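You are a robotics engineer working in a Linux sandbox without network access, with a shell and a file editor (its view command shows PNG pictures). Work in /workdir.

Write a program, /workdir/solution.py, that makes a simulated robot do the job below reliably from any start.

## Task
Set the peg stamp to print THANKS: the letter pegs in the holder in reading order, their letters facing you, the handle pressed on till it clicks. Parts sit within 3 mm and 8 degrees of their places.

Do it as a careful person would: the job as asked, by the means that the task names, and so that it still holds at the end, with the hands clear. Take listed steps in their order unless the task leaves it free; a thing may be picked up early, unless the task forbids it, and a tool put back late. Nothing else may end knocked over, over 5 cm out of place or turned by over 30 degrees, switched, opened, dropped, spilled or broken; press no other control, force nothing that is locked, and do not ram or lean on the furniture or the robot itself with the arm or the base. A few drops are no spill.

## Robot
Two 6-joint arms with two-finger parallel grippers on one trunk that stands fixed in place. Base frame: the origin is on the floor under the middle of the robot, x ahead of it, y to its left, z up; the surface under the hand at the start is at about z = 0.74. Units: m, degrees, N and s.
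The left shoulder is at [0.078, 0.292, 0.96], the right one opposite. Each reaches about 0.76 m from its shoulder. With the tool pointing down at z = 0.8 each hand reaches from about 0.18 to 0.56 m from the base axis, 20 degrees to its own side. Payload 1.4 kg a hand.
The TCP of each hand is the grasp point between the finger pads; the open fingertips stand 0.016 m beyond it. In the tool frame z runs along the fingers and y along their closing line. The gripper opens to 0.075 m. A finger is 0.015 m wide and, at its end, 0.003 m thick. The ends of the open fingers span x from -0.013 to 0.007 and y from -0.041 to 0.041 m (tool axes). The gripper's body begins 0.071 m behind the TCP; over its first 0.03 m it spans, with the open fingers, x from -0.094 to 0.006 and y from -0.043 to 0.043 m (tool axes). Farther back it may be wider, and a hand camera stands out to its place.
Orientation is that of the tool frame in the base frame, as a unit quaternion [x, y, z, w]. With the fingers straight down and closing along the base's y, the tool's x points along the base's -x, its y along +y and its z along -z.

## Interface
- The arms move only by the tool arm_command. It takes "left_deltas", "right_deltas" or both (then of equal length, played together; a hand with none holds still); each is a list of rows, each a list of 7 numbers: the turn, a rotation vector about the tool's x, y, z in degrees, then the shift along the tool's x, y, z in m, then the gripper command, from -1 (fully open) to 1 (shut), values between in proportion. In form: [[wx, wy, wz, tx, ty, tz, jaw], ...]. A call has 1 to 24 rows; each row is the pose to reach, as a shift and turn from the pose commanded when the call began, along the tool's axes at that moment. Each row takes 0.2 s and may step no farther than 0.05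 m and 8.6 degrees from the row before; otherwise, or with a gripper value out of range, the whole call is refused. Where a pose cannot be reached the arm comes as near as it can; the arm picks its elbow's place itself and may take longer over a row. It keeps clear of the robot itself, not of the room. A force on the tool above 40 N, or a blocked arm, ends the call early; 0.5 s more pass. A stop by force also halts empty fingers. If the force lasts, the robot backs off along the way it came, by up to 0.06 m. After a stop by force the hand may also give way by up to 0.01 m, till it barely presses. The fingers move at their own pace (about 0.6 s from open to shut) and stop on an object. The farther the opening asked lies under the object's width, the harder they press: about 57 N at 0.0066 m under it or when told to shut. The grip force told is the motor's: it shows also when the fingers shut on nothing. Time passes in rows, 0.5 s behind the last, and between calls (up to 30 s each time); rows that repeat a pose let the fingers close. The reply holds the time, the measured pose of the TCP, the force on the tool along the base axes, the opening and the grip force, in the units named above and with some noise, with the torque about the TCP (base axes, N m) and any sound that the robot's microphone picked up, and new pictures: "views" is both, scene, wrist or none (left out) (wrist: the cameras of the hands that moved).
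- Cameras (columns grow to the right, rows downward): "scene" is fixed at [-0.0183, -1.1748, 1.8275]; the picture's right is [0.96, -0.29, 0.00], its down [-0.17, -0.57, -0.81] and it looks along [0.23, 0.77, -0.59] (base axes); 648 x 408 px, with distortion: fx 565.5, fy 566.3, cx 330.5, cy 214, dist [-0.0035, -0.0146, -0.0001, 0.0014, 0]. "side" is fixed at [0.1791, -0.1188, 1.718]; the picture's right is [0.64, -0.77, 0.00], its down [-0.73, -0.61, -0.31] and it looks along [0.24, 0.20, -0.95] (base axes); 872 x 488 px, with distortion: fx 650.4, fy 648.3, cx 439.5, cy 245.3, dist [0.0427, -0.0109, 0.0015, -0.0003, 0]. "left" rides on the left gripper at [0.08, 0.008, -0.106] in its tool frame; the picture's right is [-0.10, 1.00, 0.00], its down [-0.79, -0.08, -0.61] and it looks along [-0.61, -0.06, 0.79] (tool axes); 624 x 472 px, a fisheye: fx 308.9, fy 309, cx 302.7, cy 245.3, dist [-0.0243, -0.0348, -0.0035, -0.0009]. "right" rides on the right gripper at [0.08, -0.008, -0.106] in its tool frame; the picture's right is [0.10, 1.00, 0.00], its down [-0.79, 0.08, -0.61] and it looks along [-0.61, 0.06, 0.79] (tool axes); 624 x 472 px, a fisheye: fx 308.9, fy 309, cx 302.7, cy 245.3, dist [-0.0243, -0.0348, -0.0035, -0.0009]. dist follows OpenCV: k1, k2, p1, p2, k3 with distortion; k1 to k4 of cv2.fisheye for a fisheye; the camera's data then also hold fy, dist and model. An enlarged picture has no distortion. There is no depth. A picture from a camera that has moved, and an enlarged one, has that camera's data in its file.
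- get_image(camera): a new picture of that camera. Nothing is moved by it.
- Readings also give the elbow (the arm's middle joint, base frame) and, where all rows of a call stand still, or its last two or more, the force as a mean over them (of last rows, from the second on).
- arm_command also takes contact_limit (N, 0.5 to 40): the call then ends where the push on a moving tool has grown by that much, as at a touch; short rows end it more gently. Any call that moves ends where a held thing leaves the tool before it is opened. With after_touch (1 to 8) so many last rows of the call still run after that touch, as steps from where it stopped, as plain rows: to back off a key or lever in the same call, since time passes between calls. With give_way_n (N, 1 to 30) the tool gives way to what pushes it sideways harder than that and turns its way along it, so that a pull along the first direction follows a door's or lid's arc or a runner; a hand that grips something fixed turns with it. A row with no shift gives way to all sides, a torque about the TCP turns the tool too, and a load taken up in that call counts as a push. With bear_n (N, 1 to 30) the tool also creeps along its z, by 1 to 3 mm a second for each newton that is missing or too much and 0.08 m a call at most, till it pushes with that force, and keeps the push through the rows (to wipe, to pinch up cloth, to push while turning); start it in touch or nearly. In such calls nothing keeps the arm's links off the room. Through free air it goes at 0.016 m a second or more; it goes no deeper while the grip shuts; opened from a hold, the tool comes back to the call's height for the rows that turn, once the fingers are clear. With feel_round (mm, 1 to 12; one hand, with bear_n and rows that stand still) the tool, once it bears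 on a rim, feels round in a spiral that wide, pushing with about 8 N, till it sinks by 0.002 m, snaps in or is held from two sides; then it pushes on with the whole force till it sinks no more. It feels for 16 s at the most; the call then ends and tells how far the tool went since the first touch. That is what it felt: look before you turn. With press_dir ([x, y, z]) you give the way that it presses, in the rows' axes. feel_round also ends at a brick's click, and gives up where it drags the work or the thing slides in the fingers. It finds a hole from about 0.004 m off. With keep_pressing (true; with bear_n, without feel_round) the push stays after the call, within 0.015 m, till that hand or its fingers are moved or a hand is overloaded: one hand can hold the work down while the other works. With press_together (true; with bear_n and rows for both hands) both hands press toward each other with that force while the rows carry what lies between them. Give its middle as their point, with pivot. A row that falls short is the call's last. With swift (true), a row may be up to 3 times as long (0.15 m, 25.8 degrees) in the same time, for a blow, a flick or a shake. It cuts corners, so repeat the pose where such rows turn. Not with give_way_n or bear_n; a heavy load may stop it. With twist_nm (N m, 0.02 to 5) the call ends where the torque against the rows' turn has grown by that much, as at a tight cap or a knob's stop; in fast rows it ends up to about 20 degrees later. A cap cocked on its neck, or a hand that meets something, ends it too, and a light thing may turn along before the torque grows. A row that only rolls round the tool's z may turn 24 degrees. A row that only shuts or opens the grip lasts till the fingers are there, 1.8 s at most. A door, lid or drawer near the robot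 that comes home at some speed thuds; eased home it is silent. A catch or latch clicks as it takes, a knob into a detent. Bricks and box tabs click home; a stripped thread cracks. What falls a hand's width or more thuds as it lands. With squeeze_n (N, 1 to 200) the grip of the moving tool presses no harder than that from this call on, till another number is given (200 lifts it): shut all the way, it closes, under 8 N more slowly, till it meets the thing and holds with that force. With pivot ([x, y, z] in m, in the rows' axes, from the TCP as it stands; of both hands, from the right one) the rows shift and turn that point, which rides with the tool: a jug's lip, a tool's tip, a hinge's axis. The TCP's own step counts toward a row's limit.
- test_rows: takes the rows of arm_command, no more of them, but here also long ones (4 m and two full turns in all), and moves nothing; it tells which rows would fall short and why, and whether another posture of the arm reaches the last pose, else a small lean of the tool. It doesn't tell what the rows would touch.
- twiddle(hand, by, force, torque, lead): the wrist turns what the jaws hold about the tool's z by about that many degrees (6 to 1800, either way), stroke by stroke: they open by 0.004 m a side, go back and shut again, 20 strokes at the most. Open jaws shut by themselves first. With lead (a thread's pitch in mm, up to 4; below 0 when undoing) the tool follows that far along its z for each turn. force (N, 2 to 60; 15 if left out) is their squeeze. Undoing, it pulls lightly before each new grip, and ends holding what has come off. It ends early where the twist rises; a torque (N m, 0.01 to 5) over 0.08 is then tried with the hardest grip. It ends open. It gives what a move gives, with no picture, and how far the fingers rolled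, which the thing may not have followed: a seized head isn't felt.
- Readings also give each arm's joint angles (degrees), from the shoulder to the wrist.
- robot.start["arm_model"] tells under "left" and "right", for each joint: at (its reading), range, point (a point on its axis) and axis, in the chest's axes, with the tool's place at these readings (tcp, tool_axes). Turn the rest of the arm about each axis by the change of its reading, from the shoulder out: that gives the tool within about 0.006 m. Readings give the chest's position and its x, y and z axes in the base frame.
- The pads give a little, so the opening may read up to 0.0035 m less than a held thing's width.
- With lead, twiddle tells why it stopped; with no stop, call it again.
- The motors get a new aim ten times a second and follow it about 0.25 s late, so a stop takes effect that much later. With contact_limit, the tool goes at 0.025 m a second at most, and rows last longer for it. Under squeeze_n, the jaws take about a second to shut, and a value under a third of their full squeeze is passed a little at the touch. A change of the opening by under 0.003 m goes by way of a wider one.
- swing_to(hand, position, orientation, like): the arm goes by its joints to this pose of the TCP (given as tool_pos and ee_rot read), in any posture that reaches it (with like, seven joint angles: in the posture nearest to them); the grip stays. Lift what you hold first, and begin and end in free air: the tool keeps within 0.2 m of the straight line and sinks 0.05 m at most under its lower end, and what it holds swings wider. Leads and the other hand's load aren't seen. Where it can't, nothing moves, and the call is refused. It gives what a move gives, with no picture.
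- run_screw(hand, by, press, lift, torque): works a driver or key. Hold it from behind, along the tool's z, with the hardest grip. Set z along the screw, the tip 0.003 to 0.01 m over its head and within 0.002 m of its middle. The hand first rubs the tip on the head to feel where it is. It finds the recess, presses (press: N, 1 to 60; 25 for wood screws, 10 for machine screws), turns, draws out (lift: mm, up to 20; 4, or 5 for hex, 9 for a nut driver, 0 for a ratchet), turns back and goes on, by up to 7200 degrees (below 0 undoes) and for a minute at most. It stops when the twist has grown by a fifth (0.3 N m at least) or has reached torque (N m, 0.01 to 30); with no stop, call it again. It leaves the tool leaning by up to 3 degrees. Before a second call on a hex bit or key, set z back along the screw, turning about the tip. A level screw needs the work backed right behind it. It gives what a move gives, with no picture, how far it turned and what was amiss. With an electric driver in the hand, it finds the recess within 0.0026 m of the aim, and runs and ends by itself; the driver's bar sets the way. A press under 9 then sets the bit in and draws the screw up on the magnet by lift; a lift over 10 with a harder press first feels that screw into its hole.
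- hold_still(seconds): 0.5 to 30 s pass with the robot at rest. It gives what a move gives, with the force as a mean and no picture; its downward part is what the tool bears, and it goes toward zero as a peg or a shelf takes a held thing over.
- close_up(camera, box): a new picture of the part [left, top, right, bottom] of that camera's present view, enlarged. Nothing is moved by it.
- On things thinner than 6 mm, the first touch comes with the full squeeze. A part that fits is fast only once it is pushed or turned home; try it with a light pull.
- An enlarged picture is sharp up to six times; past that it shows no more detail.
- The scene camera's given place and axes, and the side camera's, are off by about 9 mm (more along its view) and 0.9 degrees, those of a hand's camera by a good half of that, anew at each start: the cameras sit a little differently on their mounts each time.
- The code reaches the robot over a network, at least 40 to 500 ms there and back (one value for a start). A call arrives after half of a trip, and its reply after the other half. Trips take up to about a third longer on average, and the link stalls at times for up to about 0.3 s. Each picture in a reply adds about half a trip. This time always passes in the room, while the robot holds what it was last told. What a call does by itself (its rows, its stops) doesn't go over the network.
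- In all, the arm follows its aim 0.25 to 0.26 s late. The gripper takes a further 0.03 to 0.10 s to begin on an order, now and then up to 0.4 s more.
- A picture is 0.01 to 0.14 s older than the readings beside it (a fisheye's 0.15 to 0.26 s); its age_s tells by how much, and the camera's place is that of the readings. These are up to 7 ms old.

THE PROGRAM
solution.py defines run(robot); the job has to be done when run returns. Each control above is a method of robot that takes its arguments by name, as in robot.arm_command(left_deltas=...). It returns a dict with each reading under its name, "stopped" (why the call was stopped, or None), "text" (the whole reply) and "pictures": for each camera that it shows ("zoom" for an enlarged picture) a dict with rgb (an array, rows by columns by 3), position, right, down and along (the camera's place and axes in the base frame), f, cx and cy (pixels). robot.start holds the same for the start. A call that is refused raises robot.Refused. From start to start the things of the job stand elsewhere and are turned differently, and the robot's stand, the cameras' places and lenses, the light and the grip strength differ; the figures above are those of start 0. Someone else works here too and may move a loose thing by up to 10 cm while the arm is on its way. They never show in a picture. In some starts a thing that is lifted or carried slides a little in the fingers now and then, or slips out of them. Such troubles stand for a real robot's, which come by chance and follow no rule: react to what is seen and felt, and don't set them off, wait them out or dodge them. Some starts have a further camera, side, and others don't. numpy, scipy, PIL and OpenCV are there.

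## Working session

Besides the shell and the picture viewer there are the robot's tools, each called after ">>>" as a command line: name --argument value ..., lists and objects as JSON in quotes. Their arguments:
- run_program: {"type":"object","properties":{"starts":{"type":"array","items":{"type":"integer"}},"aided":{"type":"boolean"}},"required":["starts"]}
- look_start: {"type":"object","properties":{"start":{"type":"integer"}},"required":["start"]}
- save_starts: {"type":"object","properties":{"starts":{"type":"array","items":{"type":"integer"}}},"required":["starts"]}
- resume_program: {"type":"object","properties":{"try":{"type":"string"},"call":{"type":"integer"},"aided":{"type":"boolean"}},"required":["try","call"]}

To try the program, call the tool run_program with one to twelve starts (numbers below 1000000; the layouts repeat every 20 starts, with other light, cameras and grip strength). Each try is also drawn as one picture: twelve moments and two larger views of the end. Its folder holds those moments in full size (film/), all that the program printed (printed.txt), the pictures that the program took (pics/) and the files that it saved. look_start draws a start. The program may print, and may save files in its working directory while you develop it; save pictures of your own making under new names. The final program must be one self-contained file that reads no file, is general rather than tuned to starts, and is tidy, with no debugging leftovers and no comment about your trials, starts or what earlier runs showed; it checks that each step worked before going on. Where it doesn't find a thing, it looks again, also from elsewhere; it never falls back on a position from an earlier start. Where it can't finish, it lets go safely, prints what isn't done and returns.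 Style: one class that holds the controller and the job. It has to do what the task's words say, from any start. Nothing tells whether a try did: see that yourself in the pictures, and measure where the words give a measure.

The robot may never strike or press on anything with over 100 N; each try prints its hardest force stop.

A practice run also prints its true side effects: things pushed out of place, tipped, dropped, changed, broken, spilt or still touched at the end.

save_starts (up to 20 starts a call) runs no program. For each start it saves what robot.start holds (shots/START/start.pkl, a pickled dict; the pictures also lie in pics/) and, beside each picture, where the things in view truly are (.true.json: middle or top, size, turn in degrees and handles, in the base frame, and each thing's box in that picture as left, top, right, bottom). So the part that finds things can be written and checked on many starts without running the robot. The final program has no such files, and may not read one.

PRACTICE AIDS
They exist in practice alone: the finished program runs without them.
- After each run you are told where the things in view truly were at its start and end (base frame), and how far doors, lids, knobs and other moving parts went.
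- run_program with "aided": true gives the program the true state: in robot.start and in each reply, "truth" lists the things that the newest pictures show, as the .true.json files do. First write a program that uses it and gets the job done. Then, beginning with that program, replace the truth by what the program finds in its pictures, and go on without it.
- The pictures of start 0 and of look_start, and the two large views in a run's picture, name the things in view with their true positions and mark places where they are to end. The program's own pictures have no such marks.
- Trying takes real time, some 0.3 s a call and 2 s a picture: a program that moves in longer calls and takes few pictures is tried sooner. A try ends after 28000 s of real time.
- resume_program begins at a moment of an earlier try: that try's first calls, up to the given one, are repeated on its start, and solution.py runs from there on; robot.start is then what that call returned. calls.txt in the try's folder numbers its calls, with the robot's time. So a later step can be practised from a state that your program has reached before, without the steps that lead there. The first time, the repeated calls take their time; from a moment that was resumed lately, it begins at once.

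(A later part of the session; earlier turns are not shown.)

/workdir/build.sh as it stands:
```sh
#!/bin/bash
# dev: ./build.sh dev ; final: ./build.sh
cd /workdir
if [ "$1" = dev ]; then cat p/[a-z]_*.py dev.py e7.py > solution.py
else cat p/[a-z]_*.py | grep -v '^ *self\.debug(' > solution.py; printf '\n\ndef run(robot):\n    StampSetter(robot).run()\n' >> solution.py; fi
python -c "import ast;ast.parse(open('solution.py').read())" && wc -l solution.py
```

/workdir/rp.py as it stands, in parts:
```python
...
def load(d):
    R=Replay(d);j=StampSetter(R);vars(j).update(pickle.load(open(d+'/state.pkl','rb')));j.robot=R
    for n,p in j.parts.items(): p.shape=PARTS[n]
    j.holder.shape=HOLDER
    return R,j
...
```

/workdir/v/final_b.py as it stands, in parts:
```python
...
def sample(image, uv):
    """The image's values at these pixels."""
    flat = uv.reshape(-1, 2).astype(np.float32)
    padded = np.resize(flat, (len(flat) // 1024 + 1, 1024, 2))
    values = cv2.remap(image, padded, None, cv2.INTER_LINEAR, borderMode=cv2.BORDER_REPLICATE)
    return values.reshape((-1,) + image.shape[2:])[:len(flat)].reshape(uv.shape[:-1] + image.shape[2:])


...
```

View /workdir/v/end.png

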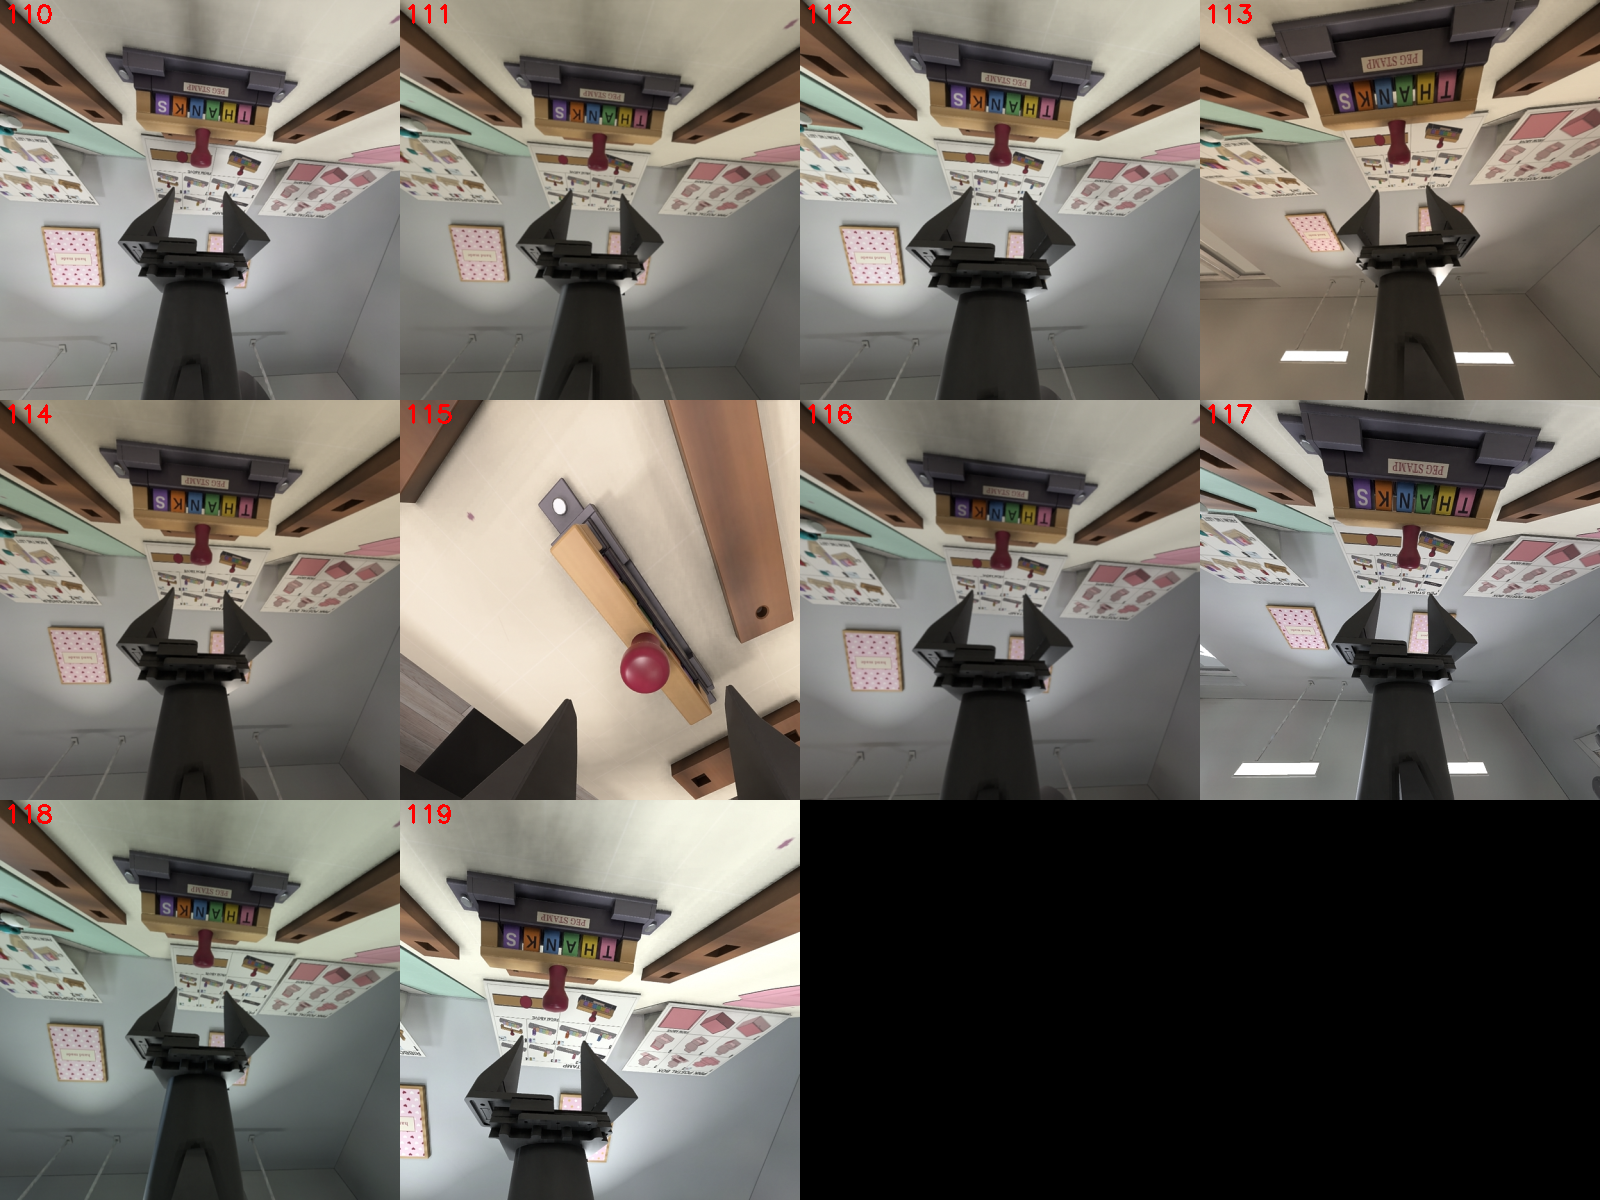

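```bash
cd /workdir && python pq.py 024_start115 && cat e7.py && ./build.sh dev
```

```text
  1 GG..Gz.Gz. ...Gz..Gz. Gz..Gz..Gz ...Gz..Gz. .Gz.Gz.Gz. ..Gz...Gz. Gz..Gz.Gz. ...z.z.... z.zz..zz.. ...zz.Gz..
101 z.z...z..z z...zz.... ..zz..Gz.. .Gz....z.z ....z...zz ...zz..... .zz.Gz..z. z....z..zz ...zz..... zz.Gz....z
201 .z...z.z.. .....Gz... z.z....z.. zz...zz... ..zz.Gz..z .z...z...z z...zz.... ...zz.zz.G z...Gz...z .z...z.zz.
301 ..zz.....z z..
lowest camera z (0.8356, 140)
def run(robot):
    r=Recorder(robot);j=StampSetter(r);_s=j.survey
    def survey(): _s();dump(j,'state.pkl');j.debug('surveyed')
    j.survey=survey
    try: j.run()
    except Exception as e: traceback.print_exc(file=open('trace.txt','w'));print('CRASH',repr(e))
    finally: r.save()
1709 solution.py
```

>>> run_program --starts '[118]' --aided true

```text
start 118: the program ran to its end; ended at 743 s after 386 calls; force stops 0; side effects: none; picture: runs/025_start118/film.png
truly, at the start (base frame, m): letter peg middle [0.435, 0.045, 0.761], turned 62.0 degrees; letter peg middle [0.648, -0.211, 0.761], turned -156.0 degrees; letter peg middle [0.44, 0.005, 0.761], turned -134.0 degrees; letter peg middle [0.385, 0.115, 0.761], turned 32.0 degrees; letter peg middle [0.385, -0.068, 0.761], turned 116.0 degrees; letter peg middle [0.453, -0.043, 0.761], turned 176.0 degrees; stamp handle middle [0.577, -0.111, 0.764], turned 10.0 degrees; letter rack middle [0.525, 0.15, 0.75], turned -90.0 degrees; peg holder middle [0.525, -0.034, 0.758], turned -90.0 degrees; letter rack middle [0.525, -0.22, 0.75], turned -90.0 degrees; pink postal box right inner wall middle [0.473, 0.368, 0.741], turned to 0.0 degrees (shut 90.0, open 0.0); handle rest middle [0.625, -0.035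, 0.749], turned -90.0 degrees; pink postal box right wall top middle [0.473, 0.394, 0.741], turned to 0.0 degrees (shut 90.0, open 0.0); pink postal box right front ear middle [0.397, 0.424, 0.741], turned to -0.0 degrees (shut 90.0, open 0.0); pink postal box right outer wall middle [0.473, 0.42, 0.741], turned to 0.0 degrees (shut 90.0, open 0.0)
truly, at the end (base frame, m): letter peg middle [0.525, 0.014, 0.767], turned -90.0 degrees; letter peg middle [0.525, -0.006, 0.767], turned -89.0 degrees; letter peg middle [0.525, -0.026, 0.767], turned -89.0 degrees; letter peg middle [0.526, -0.045, 0.767], turned -90.0 degrees; letter peg middle [0.525, -0.065, 0.767], turned -90.0 degrees; letter peg middle [0.526, -0.085, 0.767], turned -90.0 degrees; stamp handle middle [0.525, -0.035, 0.8], turned -90.0 degrees; pink postal box right front ear middle [0.397, 0.424, 0.741], turned to -0.0 degrees (shut 90.0, open 0.0); pink postal box front wall middle [0.396, 0.535, 0.741], turned to 0.0 degrees (shut 90.0, open 0.0); pink postal box right outer wall middle [0.473, 0.42, 0.741], turned to 0.0 degrees (shut 90.0, open 0.0); pink postal box right wall top middle [0.473, 0.394, 0.741], turned to 0.0 degrees (shut 90.0, open 0.0); pink postal box right inner wall middle [0.473, 0.368, 0.741], turned to 0.0 degrees (shut 90.0, open 0.0); pink postal box middle [0.473, 0.535, 0.741], turned -90.0 degrees; pink postal box left front ear middle [0.397, 0.647, 0.741], turned to -0.0 degrees (shut 90.0, open 0.0); pink postal box left outer wall middle [0.473, 0.65, 0.741], turned to 0.0 degrees (shut 90.0, open 0.0); pink postal box right back ear middle [0.549, 0.424, 0.741], turned to 0.0 degrees (shut 90.0, open 0.0)
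truly, parts that move: pink postal box right inner wall turns from 90 (shut) to 0 (open) degrees: 0 at the start, 0 to 0 on the way, 0 at the end; pink postal box right wall top turns from 90 (shut) to 0 (open) degrees: 0 at the start, 0 to 0 on the way, 0 at the end; pink postal box right front ear turns from 90 (shut) to 0 (open) degrees: -0 at the start, -0 to -0 on the way, -0 at the end; pink postal box right outer wall turns from 90 (shut) to 0 (open) degrees: 0 at the start, 0 to 0 on the way, 0 at the end; pink postal box right back ear turns from 90 (shut) to 0 (open) degrees: 0 at the start, 0 to 0 on the way, 0 at the end; pink postal box front wall turns from 90 (shut) to 0 (open) degrees: 0 at the start, 0 to 0 on the way, 0 at the end; pink postal box left front ear turns from 90 (shut) to 0 (open) degrees: -0 at the start, -0 to -0 on the way, -0 at the end; pink postal box left outer wall turns from 90 (shut) to 0 (open) degrees: 0 at the start, 0 to 0 on the way, 0 at the end
Setback: a pose is out of reach.
Setback: the arm was stopped on its way.
The stamp is set to THANKS.
```

```bash
cd /workdir && ./build.sh && grep -n -B14 -A8 "TROUBLE\|STOP" runs/025_start118/debug.txt | cut -c1-170; cat lg.py; python pq.py 024_start115 4 400 276 285
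```

```text
1662 solution.py
10-67 plan T left [110.4 110.4 -29.6|-0.0 5.0 22.7]
11-71 pregrasp score 0.97 col 0.86 seen 90 sd [0.8 0.3 0.6|0.1 0.8 0.7] [-0.0 -0.4 -0.7|2.8 0.3 -2.0] 0.01233
12-71    settle [-0.1 -0.5 0.6|1.1 -2.4 25.9]
13-72    settle [0.2 0.0 -0.1|-1.1 1.0 -0.0]
14-73 pregrasp score 0.85 col 0.84 seen 90 sd [1.0 0.3 0.6|0.1 0.8 0.6] [0.1 -0.1 -2.4|-0.9 0.2 -0.3] 0.01233
15-73    settle [0.3 -0.0 2.4|-2.0 1.7 0.1]
16-74    settle [0.1 0.4 0.1|-1.4 0.8 -2.1]
17-75    settle [0.1 -0.1 -0.0|0.0 0.6 0.0]
18-76 grip 0.0151
19-78 load score 0.91 col 0.74 seen 60 sd [1.0 0.4 0.6|0.1 0.7 0.5] [0.5 -0.8 -1.1|1.5 2.0 0.3]
20-78 deliver T 0 1.149 [0.54 0.02 0.78]
21-82 load score 0.92 col 0.75 seen 61 sd [1.0 0.4 0.6|0.1 0.7 0.4] [-1.6 0.1 0.3|0.1 0.7 0.3]
22-83 holder score 0.96 col 0.83 seen 185 sd [0.2 0.2 0.0|0.0 0.1 0.3] [-0.3 0.4 0.1|2.4 -1.0 -1.2]
23-83    settle [-1.8 -1.1 0.5|-1.1 0.9 4.9]
24:83 TROUBLE RuntimeError('a pose is out of reach')
25-84 load score 0.91 col 0.73 seen 61 sd [0.9 0.4 0.6|0.1 0.7 0.4] [-0.2 0.0 -0.0|0.1 0.2 0.1]
26-84 deliver T 2 5.114 [0.38 0.18 0.76]
27-86 load score 0.95 col 0.79 seen 61 sd [0.8 0.4 0.6|0.1 0.7 0.4] [0.0 0.1 -0.5|-0.1 -0.2 -0.0]
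28-88 put down [-0.2 0.2 0.1|-0.3 -0.3 -1.5] [ 0.6 -0.6  1.2]
29-95 letters T 0.968 [ 2.44 -0.45  0.54 -1.3  -0.92  0.    0.   -0.79]
30-95 plan T left [116.4 -116.4 20.5|0.0 3.4 23.4]
31-98 pregrasp score 0.86 col 0.66 seen 90 sd [0.5 0.4 0.8|0.1 0.3 1.5] [0.1 0.1 0.6|-1.6 -0.3 -0.9] 0.02
32-98    settle [0.2 0.3 -0.7|-0.2 1.1 23.0]
--
202-310 seat S True score 0.92 col 0.89 seen 56 sd [0.9 0.6 0.7|0.2 0.6 0.5] [-0.5 0.3 0.3|0.6 0.4 -0.2]
203-312 holder score 0.89 col 0.81 seen 172 sd [0.2 0.3 0.1|0.2 0.1 0.2] [-0.3 -0.1 -0.1|-0.7 -1.0 -2.2]
204-313    read [ 1.87 -0.5   0.21 -0.48  0.    0.    0.    0.  ]
205-313 seat T True score 0.80 col 0.87 seen 27 sd [0.8 0.9 1.0|0.7 0.4 0.5] [0.1 0.2 -0.1|0.4 -0.6 -0.0]
206-313    read [2.25 0.35 1.12 0.3  0.   0.   0.   0.  ]
207-313 seat H True score 0.82 col 0.85 seen 36 sd [0.7 0.7 0.9|0.7 0.3 0.5] [-0.7 -0.0 0.6|0.5 -0.7 0.0]
208-313    read [2.04 0.53 0.18 0.51 0.   0.   0.   0.  ]
209-313 seat A True score 0.67 col 0.79 seen 45 sd [0.8 0.7 0.9|0.8 0.2 0.5] [-0.1 -0.1 1.0|0.1 -0.3 0.1]
210-313    read [2.09 0.47 1.05 0.44 0.   0.   0.   0.  ]
211-313 seat N True score 0.70 col 0.93 seen 46 sd [0.6 0.7 0.6|0.8 0.1 0.5] [-0.6 0.0 0.1|0.1 -0.1 0.4]
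212-313    read [2.11 0.5  0.46 0.57 0.   0.   0.   0.  ]
213-313 seat K True score 0.75 col 0.75 seen 45 sd [0.5 0.8 0.6|0.8 0.1 0.5] [-0.3 0.0 -1.1|0.2 0.5 0.1]
214-313    read [1.94 0.33 0.85 0.33 0.   0.   0.   0.  ]
215-313 seat S True score 0.71 col 0.86 seen 38 sd [0.5 0.7 0.7|0.8 0.2 0.5] [-0.1 0.3 -1.0|0.3 1.0 0.4]
216:STOP 321 stopped in row 20 (right hand): the arm was blocked; the commanded pose is now the measured one
217:321 TROUBLE RuntimeError('the arm was stopped on its way')
218-326 plan handle right [-0.0 -90.0 -0.0|11.0 -70.2 9.0]
219-332 pregrasp score 0.74 col 0.69 seen 181 sd [0.1 0.5 0.4|0.6 0.2 0.2] [0.3 -0.5 0.2|-1.3 -2.3 -0.2] 0.0106
220-332    settle [-0.3 -1.7 -0.1|7.8 3.2 33.2]
221-333    settle [-0.5 -1.4 -0.0|7.6 -1.5 7.0]
222-334    settle [-0.3 -0.8 -0.0|4.9 -1.1 2.8]
223-335    settle [-0.1 -0.5 -0.1|3.6 -0.9 1.8]
224-337 pregrasp score 0.90 col 0.69 seen 159 sd [0.1 0.4 0.3|0.5 0.2 0.2] [-0.0 0.1 -0.0|0.5 -0.4 1.6] 0.0106
225-337    settle [-0.2 -0.2 -0.1|2.9 -1.2 0.8]
import sys,pickle,numpy as np
np.set_printoptions(precision=3,suppress=True,linewidth=220)
d=sys.argv[1];a,b=int(sys.argv[2]),int(sys.argv[3])
L=pickle.load(open('/workdir/runs/'+d+'/log.pkl','rb'))
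for i in range(a,min(b+1,len(L))):
    n,k,r=L[i]
    if n=='arm_command':
        h='left' if 'left_deltas' in k else 'right';rows=np.array(k[h+'_deltas'])
        extra={x:y for x,y in k.items() if 'deltas' not in x}
        t=r['text'];note=[l for l in t.split('\n') if any(w in l for w in ('reach','stop','heard','short','clear'))]
        print(i,'t%.1f'%r['clock'],h[0],len(rows),'last',np.r_[rows[-1][:3].round(1),(rows[-1][3:6]*1e3).round(1)],'jaw%.2f'%rows[-1][6],'->',np.array(r[h+'_tool_pos']),'F',np.array(r[h+'_contact_force']).round(1),'w%.1f'%(r[h+'_gripper_width']*1e3),extra or '',r['stopped'] or '',r.get('heard') or '', ' | '.join(note)[:int(sys.argv[4]) if len(sys.argv)>4 else 160])
    else: print(i,n,k)
```

View /workdir/v/m.png

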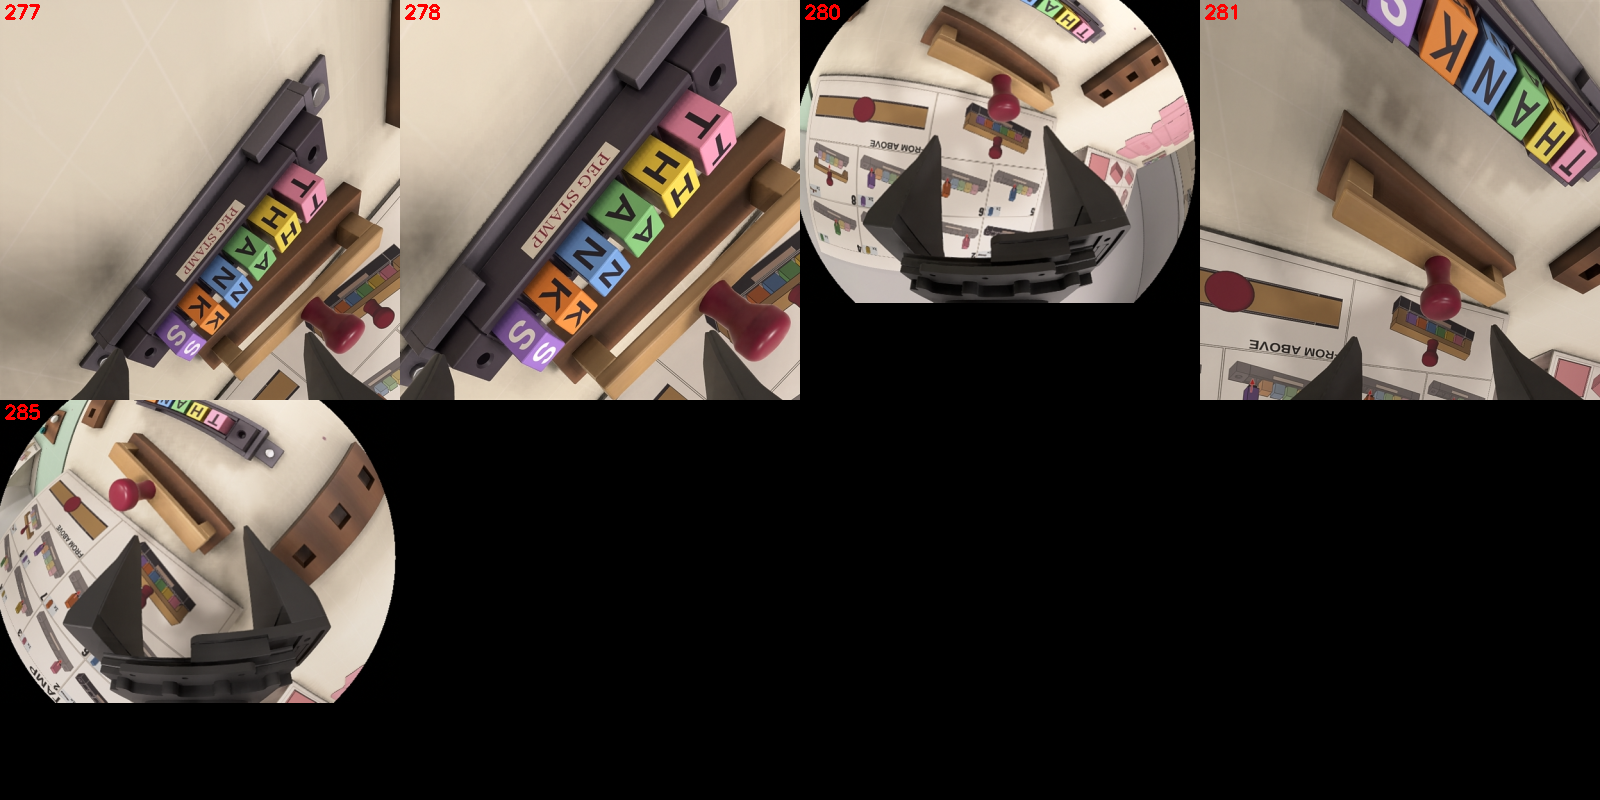

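```bash
cd /workdir && python lg.py 025_start118 314 327 400; python lg.py 025_start118 77 84 400; python - <<'E'
import pickle,numpy as np
np.set_printoptions(precision=3,suppress=True,linewidth=220)
L=pickle.load(open('runs/025_start118/log.pkl','rb'))
for i in (317,318,319,320,321,322):
    n,k,r=L[i]
    if n=='arm_command':
        print(i,r['text'][:900]);print(np.array(k['right_deltas'] if 'right_deltas' in k else k['left_deltas']))
E
```

```text
314 t608.7 r 7 last [-17.8  -0.4 -19.6  63.8 -84.5  16.6] jaw-1.00 -> [ 0.509 -0.088  0.818] F [ 0.  -1.1 -1.3] w74.4    
315 get_image {'camera': 'right'}
316 close_up {'camera': 'right', 'box': [58, 8, 375, 241]}
317 t616.3 r 20 last [ 17.9 -11.9 117.3 -25.1 -87.6  -1.7] jaw-1.00 -> [ 0.596 -0.071  0.833] F [4.4 1.2 0. ] w74.4    
318 t617.2 r 1 last [0. 0. 0. 0. 0. 0.] jaw-1.00 -> [ 0.596 -0.073  0.831] F [ 9.3  3.8 -0.9] w74.4    
319 get_image {'camera': 'right'}
320 close_up {'camera': 'right', 'box': [45, 3, 387, 283]}
321 t625.7 r 20 last [   7.8   23.9  -11.6  -49.9 -449.8 -224.2] jaw-1.00 -> [ 0.275 -0.434  0.979] F [-3.8  1.7 -3.9] w74.4  stopped in row 20 (right hand): the arm was blocked; the commanded pose is now the measured one  stops so far: 1 | stopped in row 20 (right hand): the arm was blocked; the commanded pose is now the measured one
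322 t626.7 r 1 last [ -0.8  -1.2  -0.5  21.7 -15.9 -11.4] jaw-1.00 -> [ 0.251 -0.44   0.99 ] F [-1.8  2.4 -4.2] w74.4    stops so far: 1
323 t631.6 l 20 last [  10.7  -30.   132.  -120.7 -479.6  101.1] jaw-1.00 -> [0.56  0.059 0.891] F [-12.3   5.   -2.5] w74.6    stops so far: 1
324 t633.5 l 6 last [ -0.3  -5.3  18.7 -86.9   7.5  52.3] jaw-1.00 -> [ 0.544 -0.04   0.871] F [-4.4  1.6 -0.8] w74.6    stops so far: 1
325 get_image {'camera': 'left'}
326 close_up {'camera': 'left', 'box': [192, 5, 445, 248]}
327 t639.1 r 2 last [0. 0. 0. 0. 0. 0.] jaw0.25 -> [ 0.254 -0.442  0.995] F [-0.6  0.1  0. ] w28.2    stops so far: 1
77 t204.6 l 5 last [  0.5   0.1  -0.6 -19.6   0.5 -31.1] jaw1.00 -> [0.435 0.05  0.815] F [-0.2 -1.2 -1.1] w15.1    
78 close_up {'camera': 'left', 'box': [244, 128, 338, 272]}
79 t206.5 l 2 last [ -0.   -0.1  -0.1 -15.    2.  -25.8] jaw1.00 -> [0.436 0.05  0.845] F [-1.4  2.5 -1.9] w15.1    
80 t211.2 l 20 last [ 62.1  10.  113.9 -16.  -70.6  15.9] jaw1.00 -> [0.506 0.031 0.84 ] F [-5.1  1.9 -1.1] w15.1    
81 t213.2 l 6 last [  2.   -7.1  19.1 -16.8  19.9   0. ] jaw1.00 -> [0.532 0.021 0.846] F [-5.7  2.   0. ] w15.1    
82 close_up {'camera': 'left', 'box': [245, 127, 340, 272]}
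83 close_up {'camera': 'left', 'box': [231, 6, 322, 228]}
84 close_up {'camera': 'left', 'box': [244, 127, 341, 272]}
317 clock: 616.3
left_tool_pos: [0.2486, 0.4406, 0.9902]
left_ee_rot: [-0.216, 0.976, 0.0, 0.0]
left_contact_force: [1.3, 0.0, -0.3]
left_mean force: [0.23, -0.03, 0.09]
left_torque: [0.0, -0.04, 0.05]
left_gripper_width: 0.0746
left_grip_force: 0.0
left_joint angles: [-34.9, 1.4, 0.0, 100.8, 77.7, 90.0, -9.9]
left_elbow: [0.0835, 0.3127, 1.2254]
right_tool_pos: [0.5956, -0.0715, 0.8327]
right_ee_rot: [0.305, 0.927, 0.005, 0.219]
right_contact_force: [4.4, 1.2, 0.0]
right_mean force: [-1.45, -0.4, -0.64]
right_torque: [0.01, 0.05, 0.07]
right_gripper_width: 0.0744
right_grip_force: 0.1
right_joint angles: [24.2, 73.0, 0.0, 23.2, 64.2, 106.2, 57.7]
right_elbow: [0.3089, -0.1887, 1.0377]
right joints allow a turn about the tool's z of: [60.0, 0.0]
chest position: [-0.0, 0.0001, 0.9602]
chest axes: [[1.0, 0.0, 0.0], [0.0, 1.0, 0.0], [0.0, 0.0, 1.0]]
[[  0.645   1.27    7.07    0.005  -0.002   0.006  -1.   ]
 [  1.706   1.396  13.609   0.004  -0.005   0.005  -1.   ]
 [  2.785   1.419  20.147   0.004  -0.008   0.005  -1.   ]
 [  3.876   1.338  26.683   0.003  -0.011   0.004  -1.   ]
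 [  4.976   1.152  33.215   0.002  -0.014   0.004  -1.   ]
 [  6.08    0.859  39.742   0.     -0.018   0.003  -1.   ]
 [  7.184   0.457  46.264  -0.002  -0.022   0.003  -1.   ]
 [  8.283  -0.056  52.78   -0.004  -0.026   0.003  -1.   ]
 [  9.373  -0.682  59.288  -0.006  -0.03    0.003  -1.   ]
 [ 10.448  -1.423  65.787  -0.008  -0.035   0.002  -1.   ]
 [ 11.505  -2.282  72.276  -0.011  -0.04    0.002  -1.   ]
 [ 12.536  -3.262  78.753  -0.013  -0.045   0.002  -1.   ]
 [ 13.538  -4.365  85.218  -0.016  -0.051   0.002  -1.   ]
 [ 14.504  -5.596  91.668  -0.018  -0.058   0.001  -1.   ]
 [ 15.429  -6.958  98.101  -0.02   -0.065   0.001  -1.   ]
 [ 16.305  -8.456 104.515  -0.022  -0.072   0.     -1.   ]
 [ 17.125 -10.094 110.908  -0.024  -0.08   -0.001  -1.   ]
 [ 17.882 -11.878 117.278  -0.025  -0.088  -0.002  -1.   ]
 [ 17.882 -11.878 117.278  -0.025  -0.088  -0.002  -1.   ]
 [ 17.882 -11.878 117.278  -0.025  -0.088  -0.002  -1.   ]]
318 clock: 617.2
left_tool_pos: [0.2487, 0.4405, 0.9902]
left_ee_rot: [-0.216, 0.976, 0.0, 0.0]
left_contact_force: [-0.6, -0.4, 0.0]
left_mean force: [0.51, -0.25, -0.14]
left_torque: [-0.02, -0.01, 0.0]
left_gripper_width: 0.0746
left_grip_force: 0.0
left_joint angles: [-34.9, 1.4, 0.0, 100.8, 77.7, 90.0, -9.9]
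left_elbow: [0.0835, 0.3127, 1.2254]
right_tool_pos: [0.5959, -0.0731, 0.8305]
right_ee_rot: [0.305, 0.927, 0.004, 0.217]
right_contact_force: [9.3, 3.8, -0.9]
right_mean force: [8.66, 4.3, -0.61]
right_torque: [-0.02, 0.08, 0.01]
right_gripper_width: 0.0744
right_grip_force: 0.1
right_joint angles: [24.0, 73.0, 0.0, 23.6, 63.9, 106.2, 57.7]
right_elbow: [0.3106, -0.1912, 1.0379]
right joints allow a turn about the tool's z of: [60.0, 0.0]
chest position: [-0.0, 0.0001, 0.9602]
chest axes: [[1.0, 0.0, 0.0], [0.0, 1.0, 0.0], [0.0, 0.0, 1.0]]
[[ 0.  0.  0.  0.  0.  0. -1.]]
321 clock: 625.7
left_tool_pos: [0.2488, 0.4404, 0.9901]
left_ee_rot: [-0.216, 0.976, 0.0, 0.0]
left_contact_force: [0.2, 0.8, 0.6]
left_torque: [0.03, -0.03, -0.01]
left_gripper_width: 0.0746
left_grip_force: 0.0
left_joint angles: [-34.9, 1.4, 0.0, 100.8, 77.7, 90.0, -9.9]
left_elbow: [0.0835, 0.3127, 1.2254]
right_tool_pos: [0.2745, -0.4339, 0.9787]
right_ee_rot: [0.22, 0.975, -0.003, -0.011]
right_contact_force: [-3.8, 1.7, -3.9]
right_torque: [-0.01, 0.0, -0.04]
right_gripper_width: 0.0744
right_grip_force: 0.0
right_joint angles: [-30.6, 6.2, 0.0, 98.5, 76.3, 90.7, -5.2]
right_elbow: [0.1023, -0.3239, 1.2232]
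right joints allow a turn about the tool's z of: [130.0, -120.0]
chest position: [-0.0, 0.0001, 0.9602]
chest axes: [[1.0, 0.0, 0.0], [0.0, 1.0, 0.0], [0.0, 0.0, 1.0]]
stops so far: 1
stopped in row 20 (right hand): the arm was blocked; the commanded pose is now the measured one
[[  0.293   0.264  -0.205   0.002  -0.001   0.002  -1.   ]
 [  0.586   0.529  -0.41    0.004  -0.001   0.004  -1.   ]
 [  0.88    0.793  -0.615   0.006  -0.002   0.006  -1.   ]
 [  1.173   1.057  -0.819   0.008  -0.003   0.008  -1.   ]
 [  2.623   2.131  -1.909  -0.017  -0.027  -0.002  -1.   ]
 [  4.015   3.12   -2.859  -0.039  -0.052  -0.012  -1.   ]
 [  5.295   4.217  -3.767  -0.059  -0.079  -0.022  -1.   ]
 [  6.454   5.414  -4.634  -0.076  -0.107  -0.034  -1.   ]
 [  7.486   6.704  -5.458  -0.091  -0.136  -0.046  -1.   ]
 [  8.382   8.079  -6.241  -0.103  -0.166  -0.06   -1.   ]
 [  9.135   9.53   -6.981  -0.113  -0.196  -0.074  -1.   ]
 [  9.734  11.048  -7.678  -0.119  -0.227  -0.089  -1.   ]
 [ 10.171  12.621  -8.331  -0.122  -0.258  -0.105  -1.   ]
 [ 10.434  14.24   -8.94   -0.123  -0.288  -0.122  -1.   ]
 [ 10.515  15.89   -9.505  -0.119  -0.318  -0.139  -1.   ]
 [ 10.4    17.555 -10.023  -0.112  -0.348  -0.156  -1.   ]
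 [ 10.078  19.217 -10.494  -0.102  -0.376  -0.173  -1.   ]
 [  9.537  20.855 -10.917  -0.088  -0.403  -0.191  -1.   ]
 [  8.765  22.443 -11.291  -0.071  -0.427  -0.208  -1.   ]
 [  7.75   23.95  -11.615  -0.05   -0.45   -0.224  -1.   ]]
322 clock: 626.7
left_tool_pos: [0.2489, 0.4403, 0.9901]
left_ee_rot: [-0.215, 0.977, 0.0, 0.0]
left_contact_force: [0.0, 0.9, 0.2]
left_torque: [0.02, 0.03, 0.0]
left_gripper_width: 0.0746
left_grip_force: 0.0
left_joint angles: [-34.8, 1.4, 0.0, 100.8, 77.7, 90.0, -9.9]
left_elbow: [0.0835, 0.3127, 1.2254]
right_tool_pos: [0.2508, -0.4396, 0.9902]
right_ee_rot: [0.216, 0.976, 0.0, 0.006]
right_contact_force: [-1.8, 2.4, -4.2]
right_torque: [-0.07, -0.05, -0.07]
right_gripper_width: 0.0744
right_grip_force: 0.0
right_joint angles: [-34.6, 1.0, 0.0, 101.1, 77.2, 89.7, -9.5]
right_elbow: [0.0808, -0.3132, 1.2244]
right joints allow a turn about the tool's z of: [130.0, -110.0]
chest position: [-0.0, 0.0001, 0.9602]
chest axes: [[1.0, 0.0, 0.0], [0.0, 1.0, 0.0], [0.0, 0.0, 1.0]]
stops so far: 1
[[-0.85  -1.167 -0.513  0.022 -0.016 -0.011 -1.   ]]
```

```bash
cd /workdir && cmp solution.py v/final_b.py && cmp solution.py runs/024_start118/solution.py && echo same; python -c "
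import random;random.seed(5);print([random.randrange(1000,49999)*20+l for l in random.sample(range(20),20)])"
```

```text
same
[37199, 978368, 304071, 554976, 386320, 258653, 530447, 229192, 114283, 201890, 829935, 829302, 603041, 186078, 193337, 22334, 26965, 294526, 302429, 237384]
```

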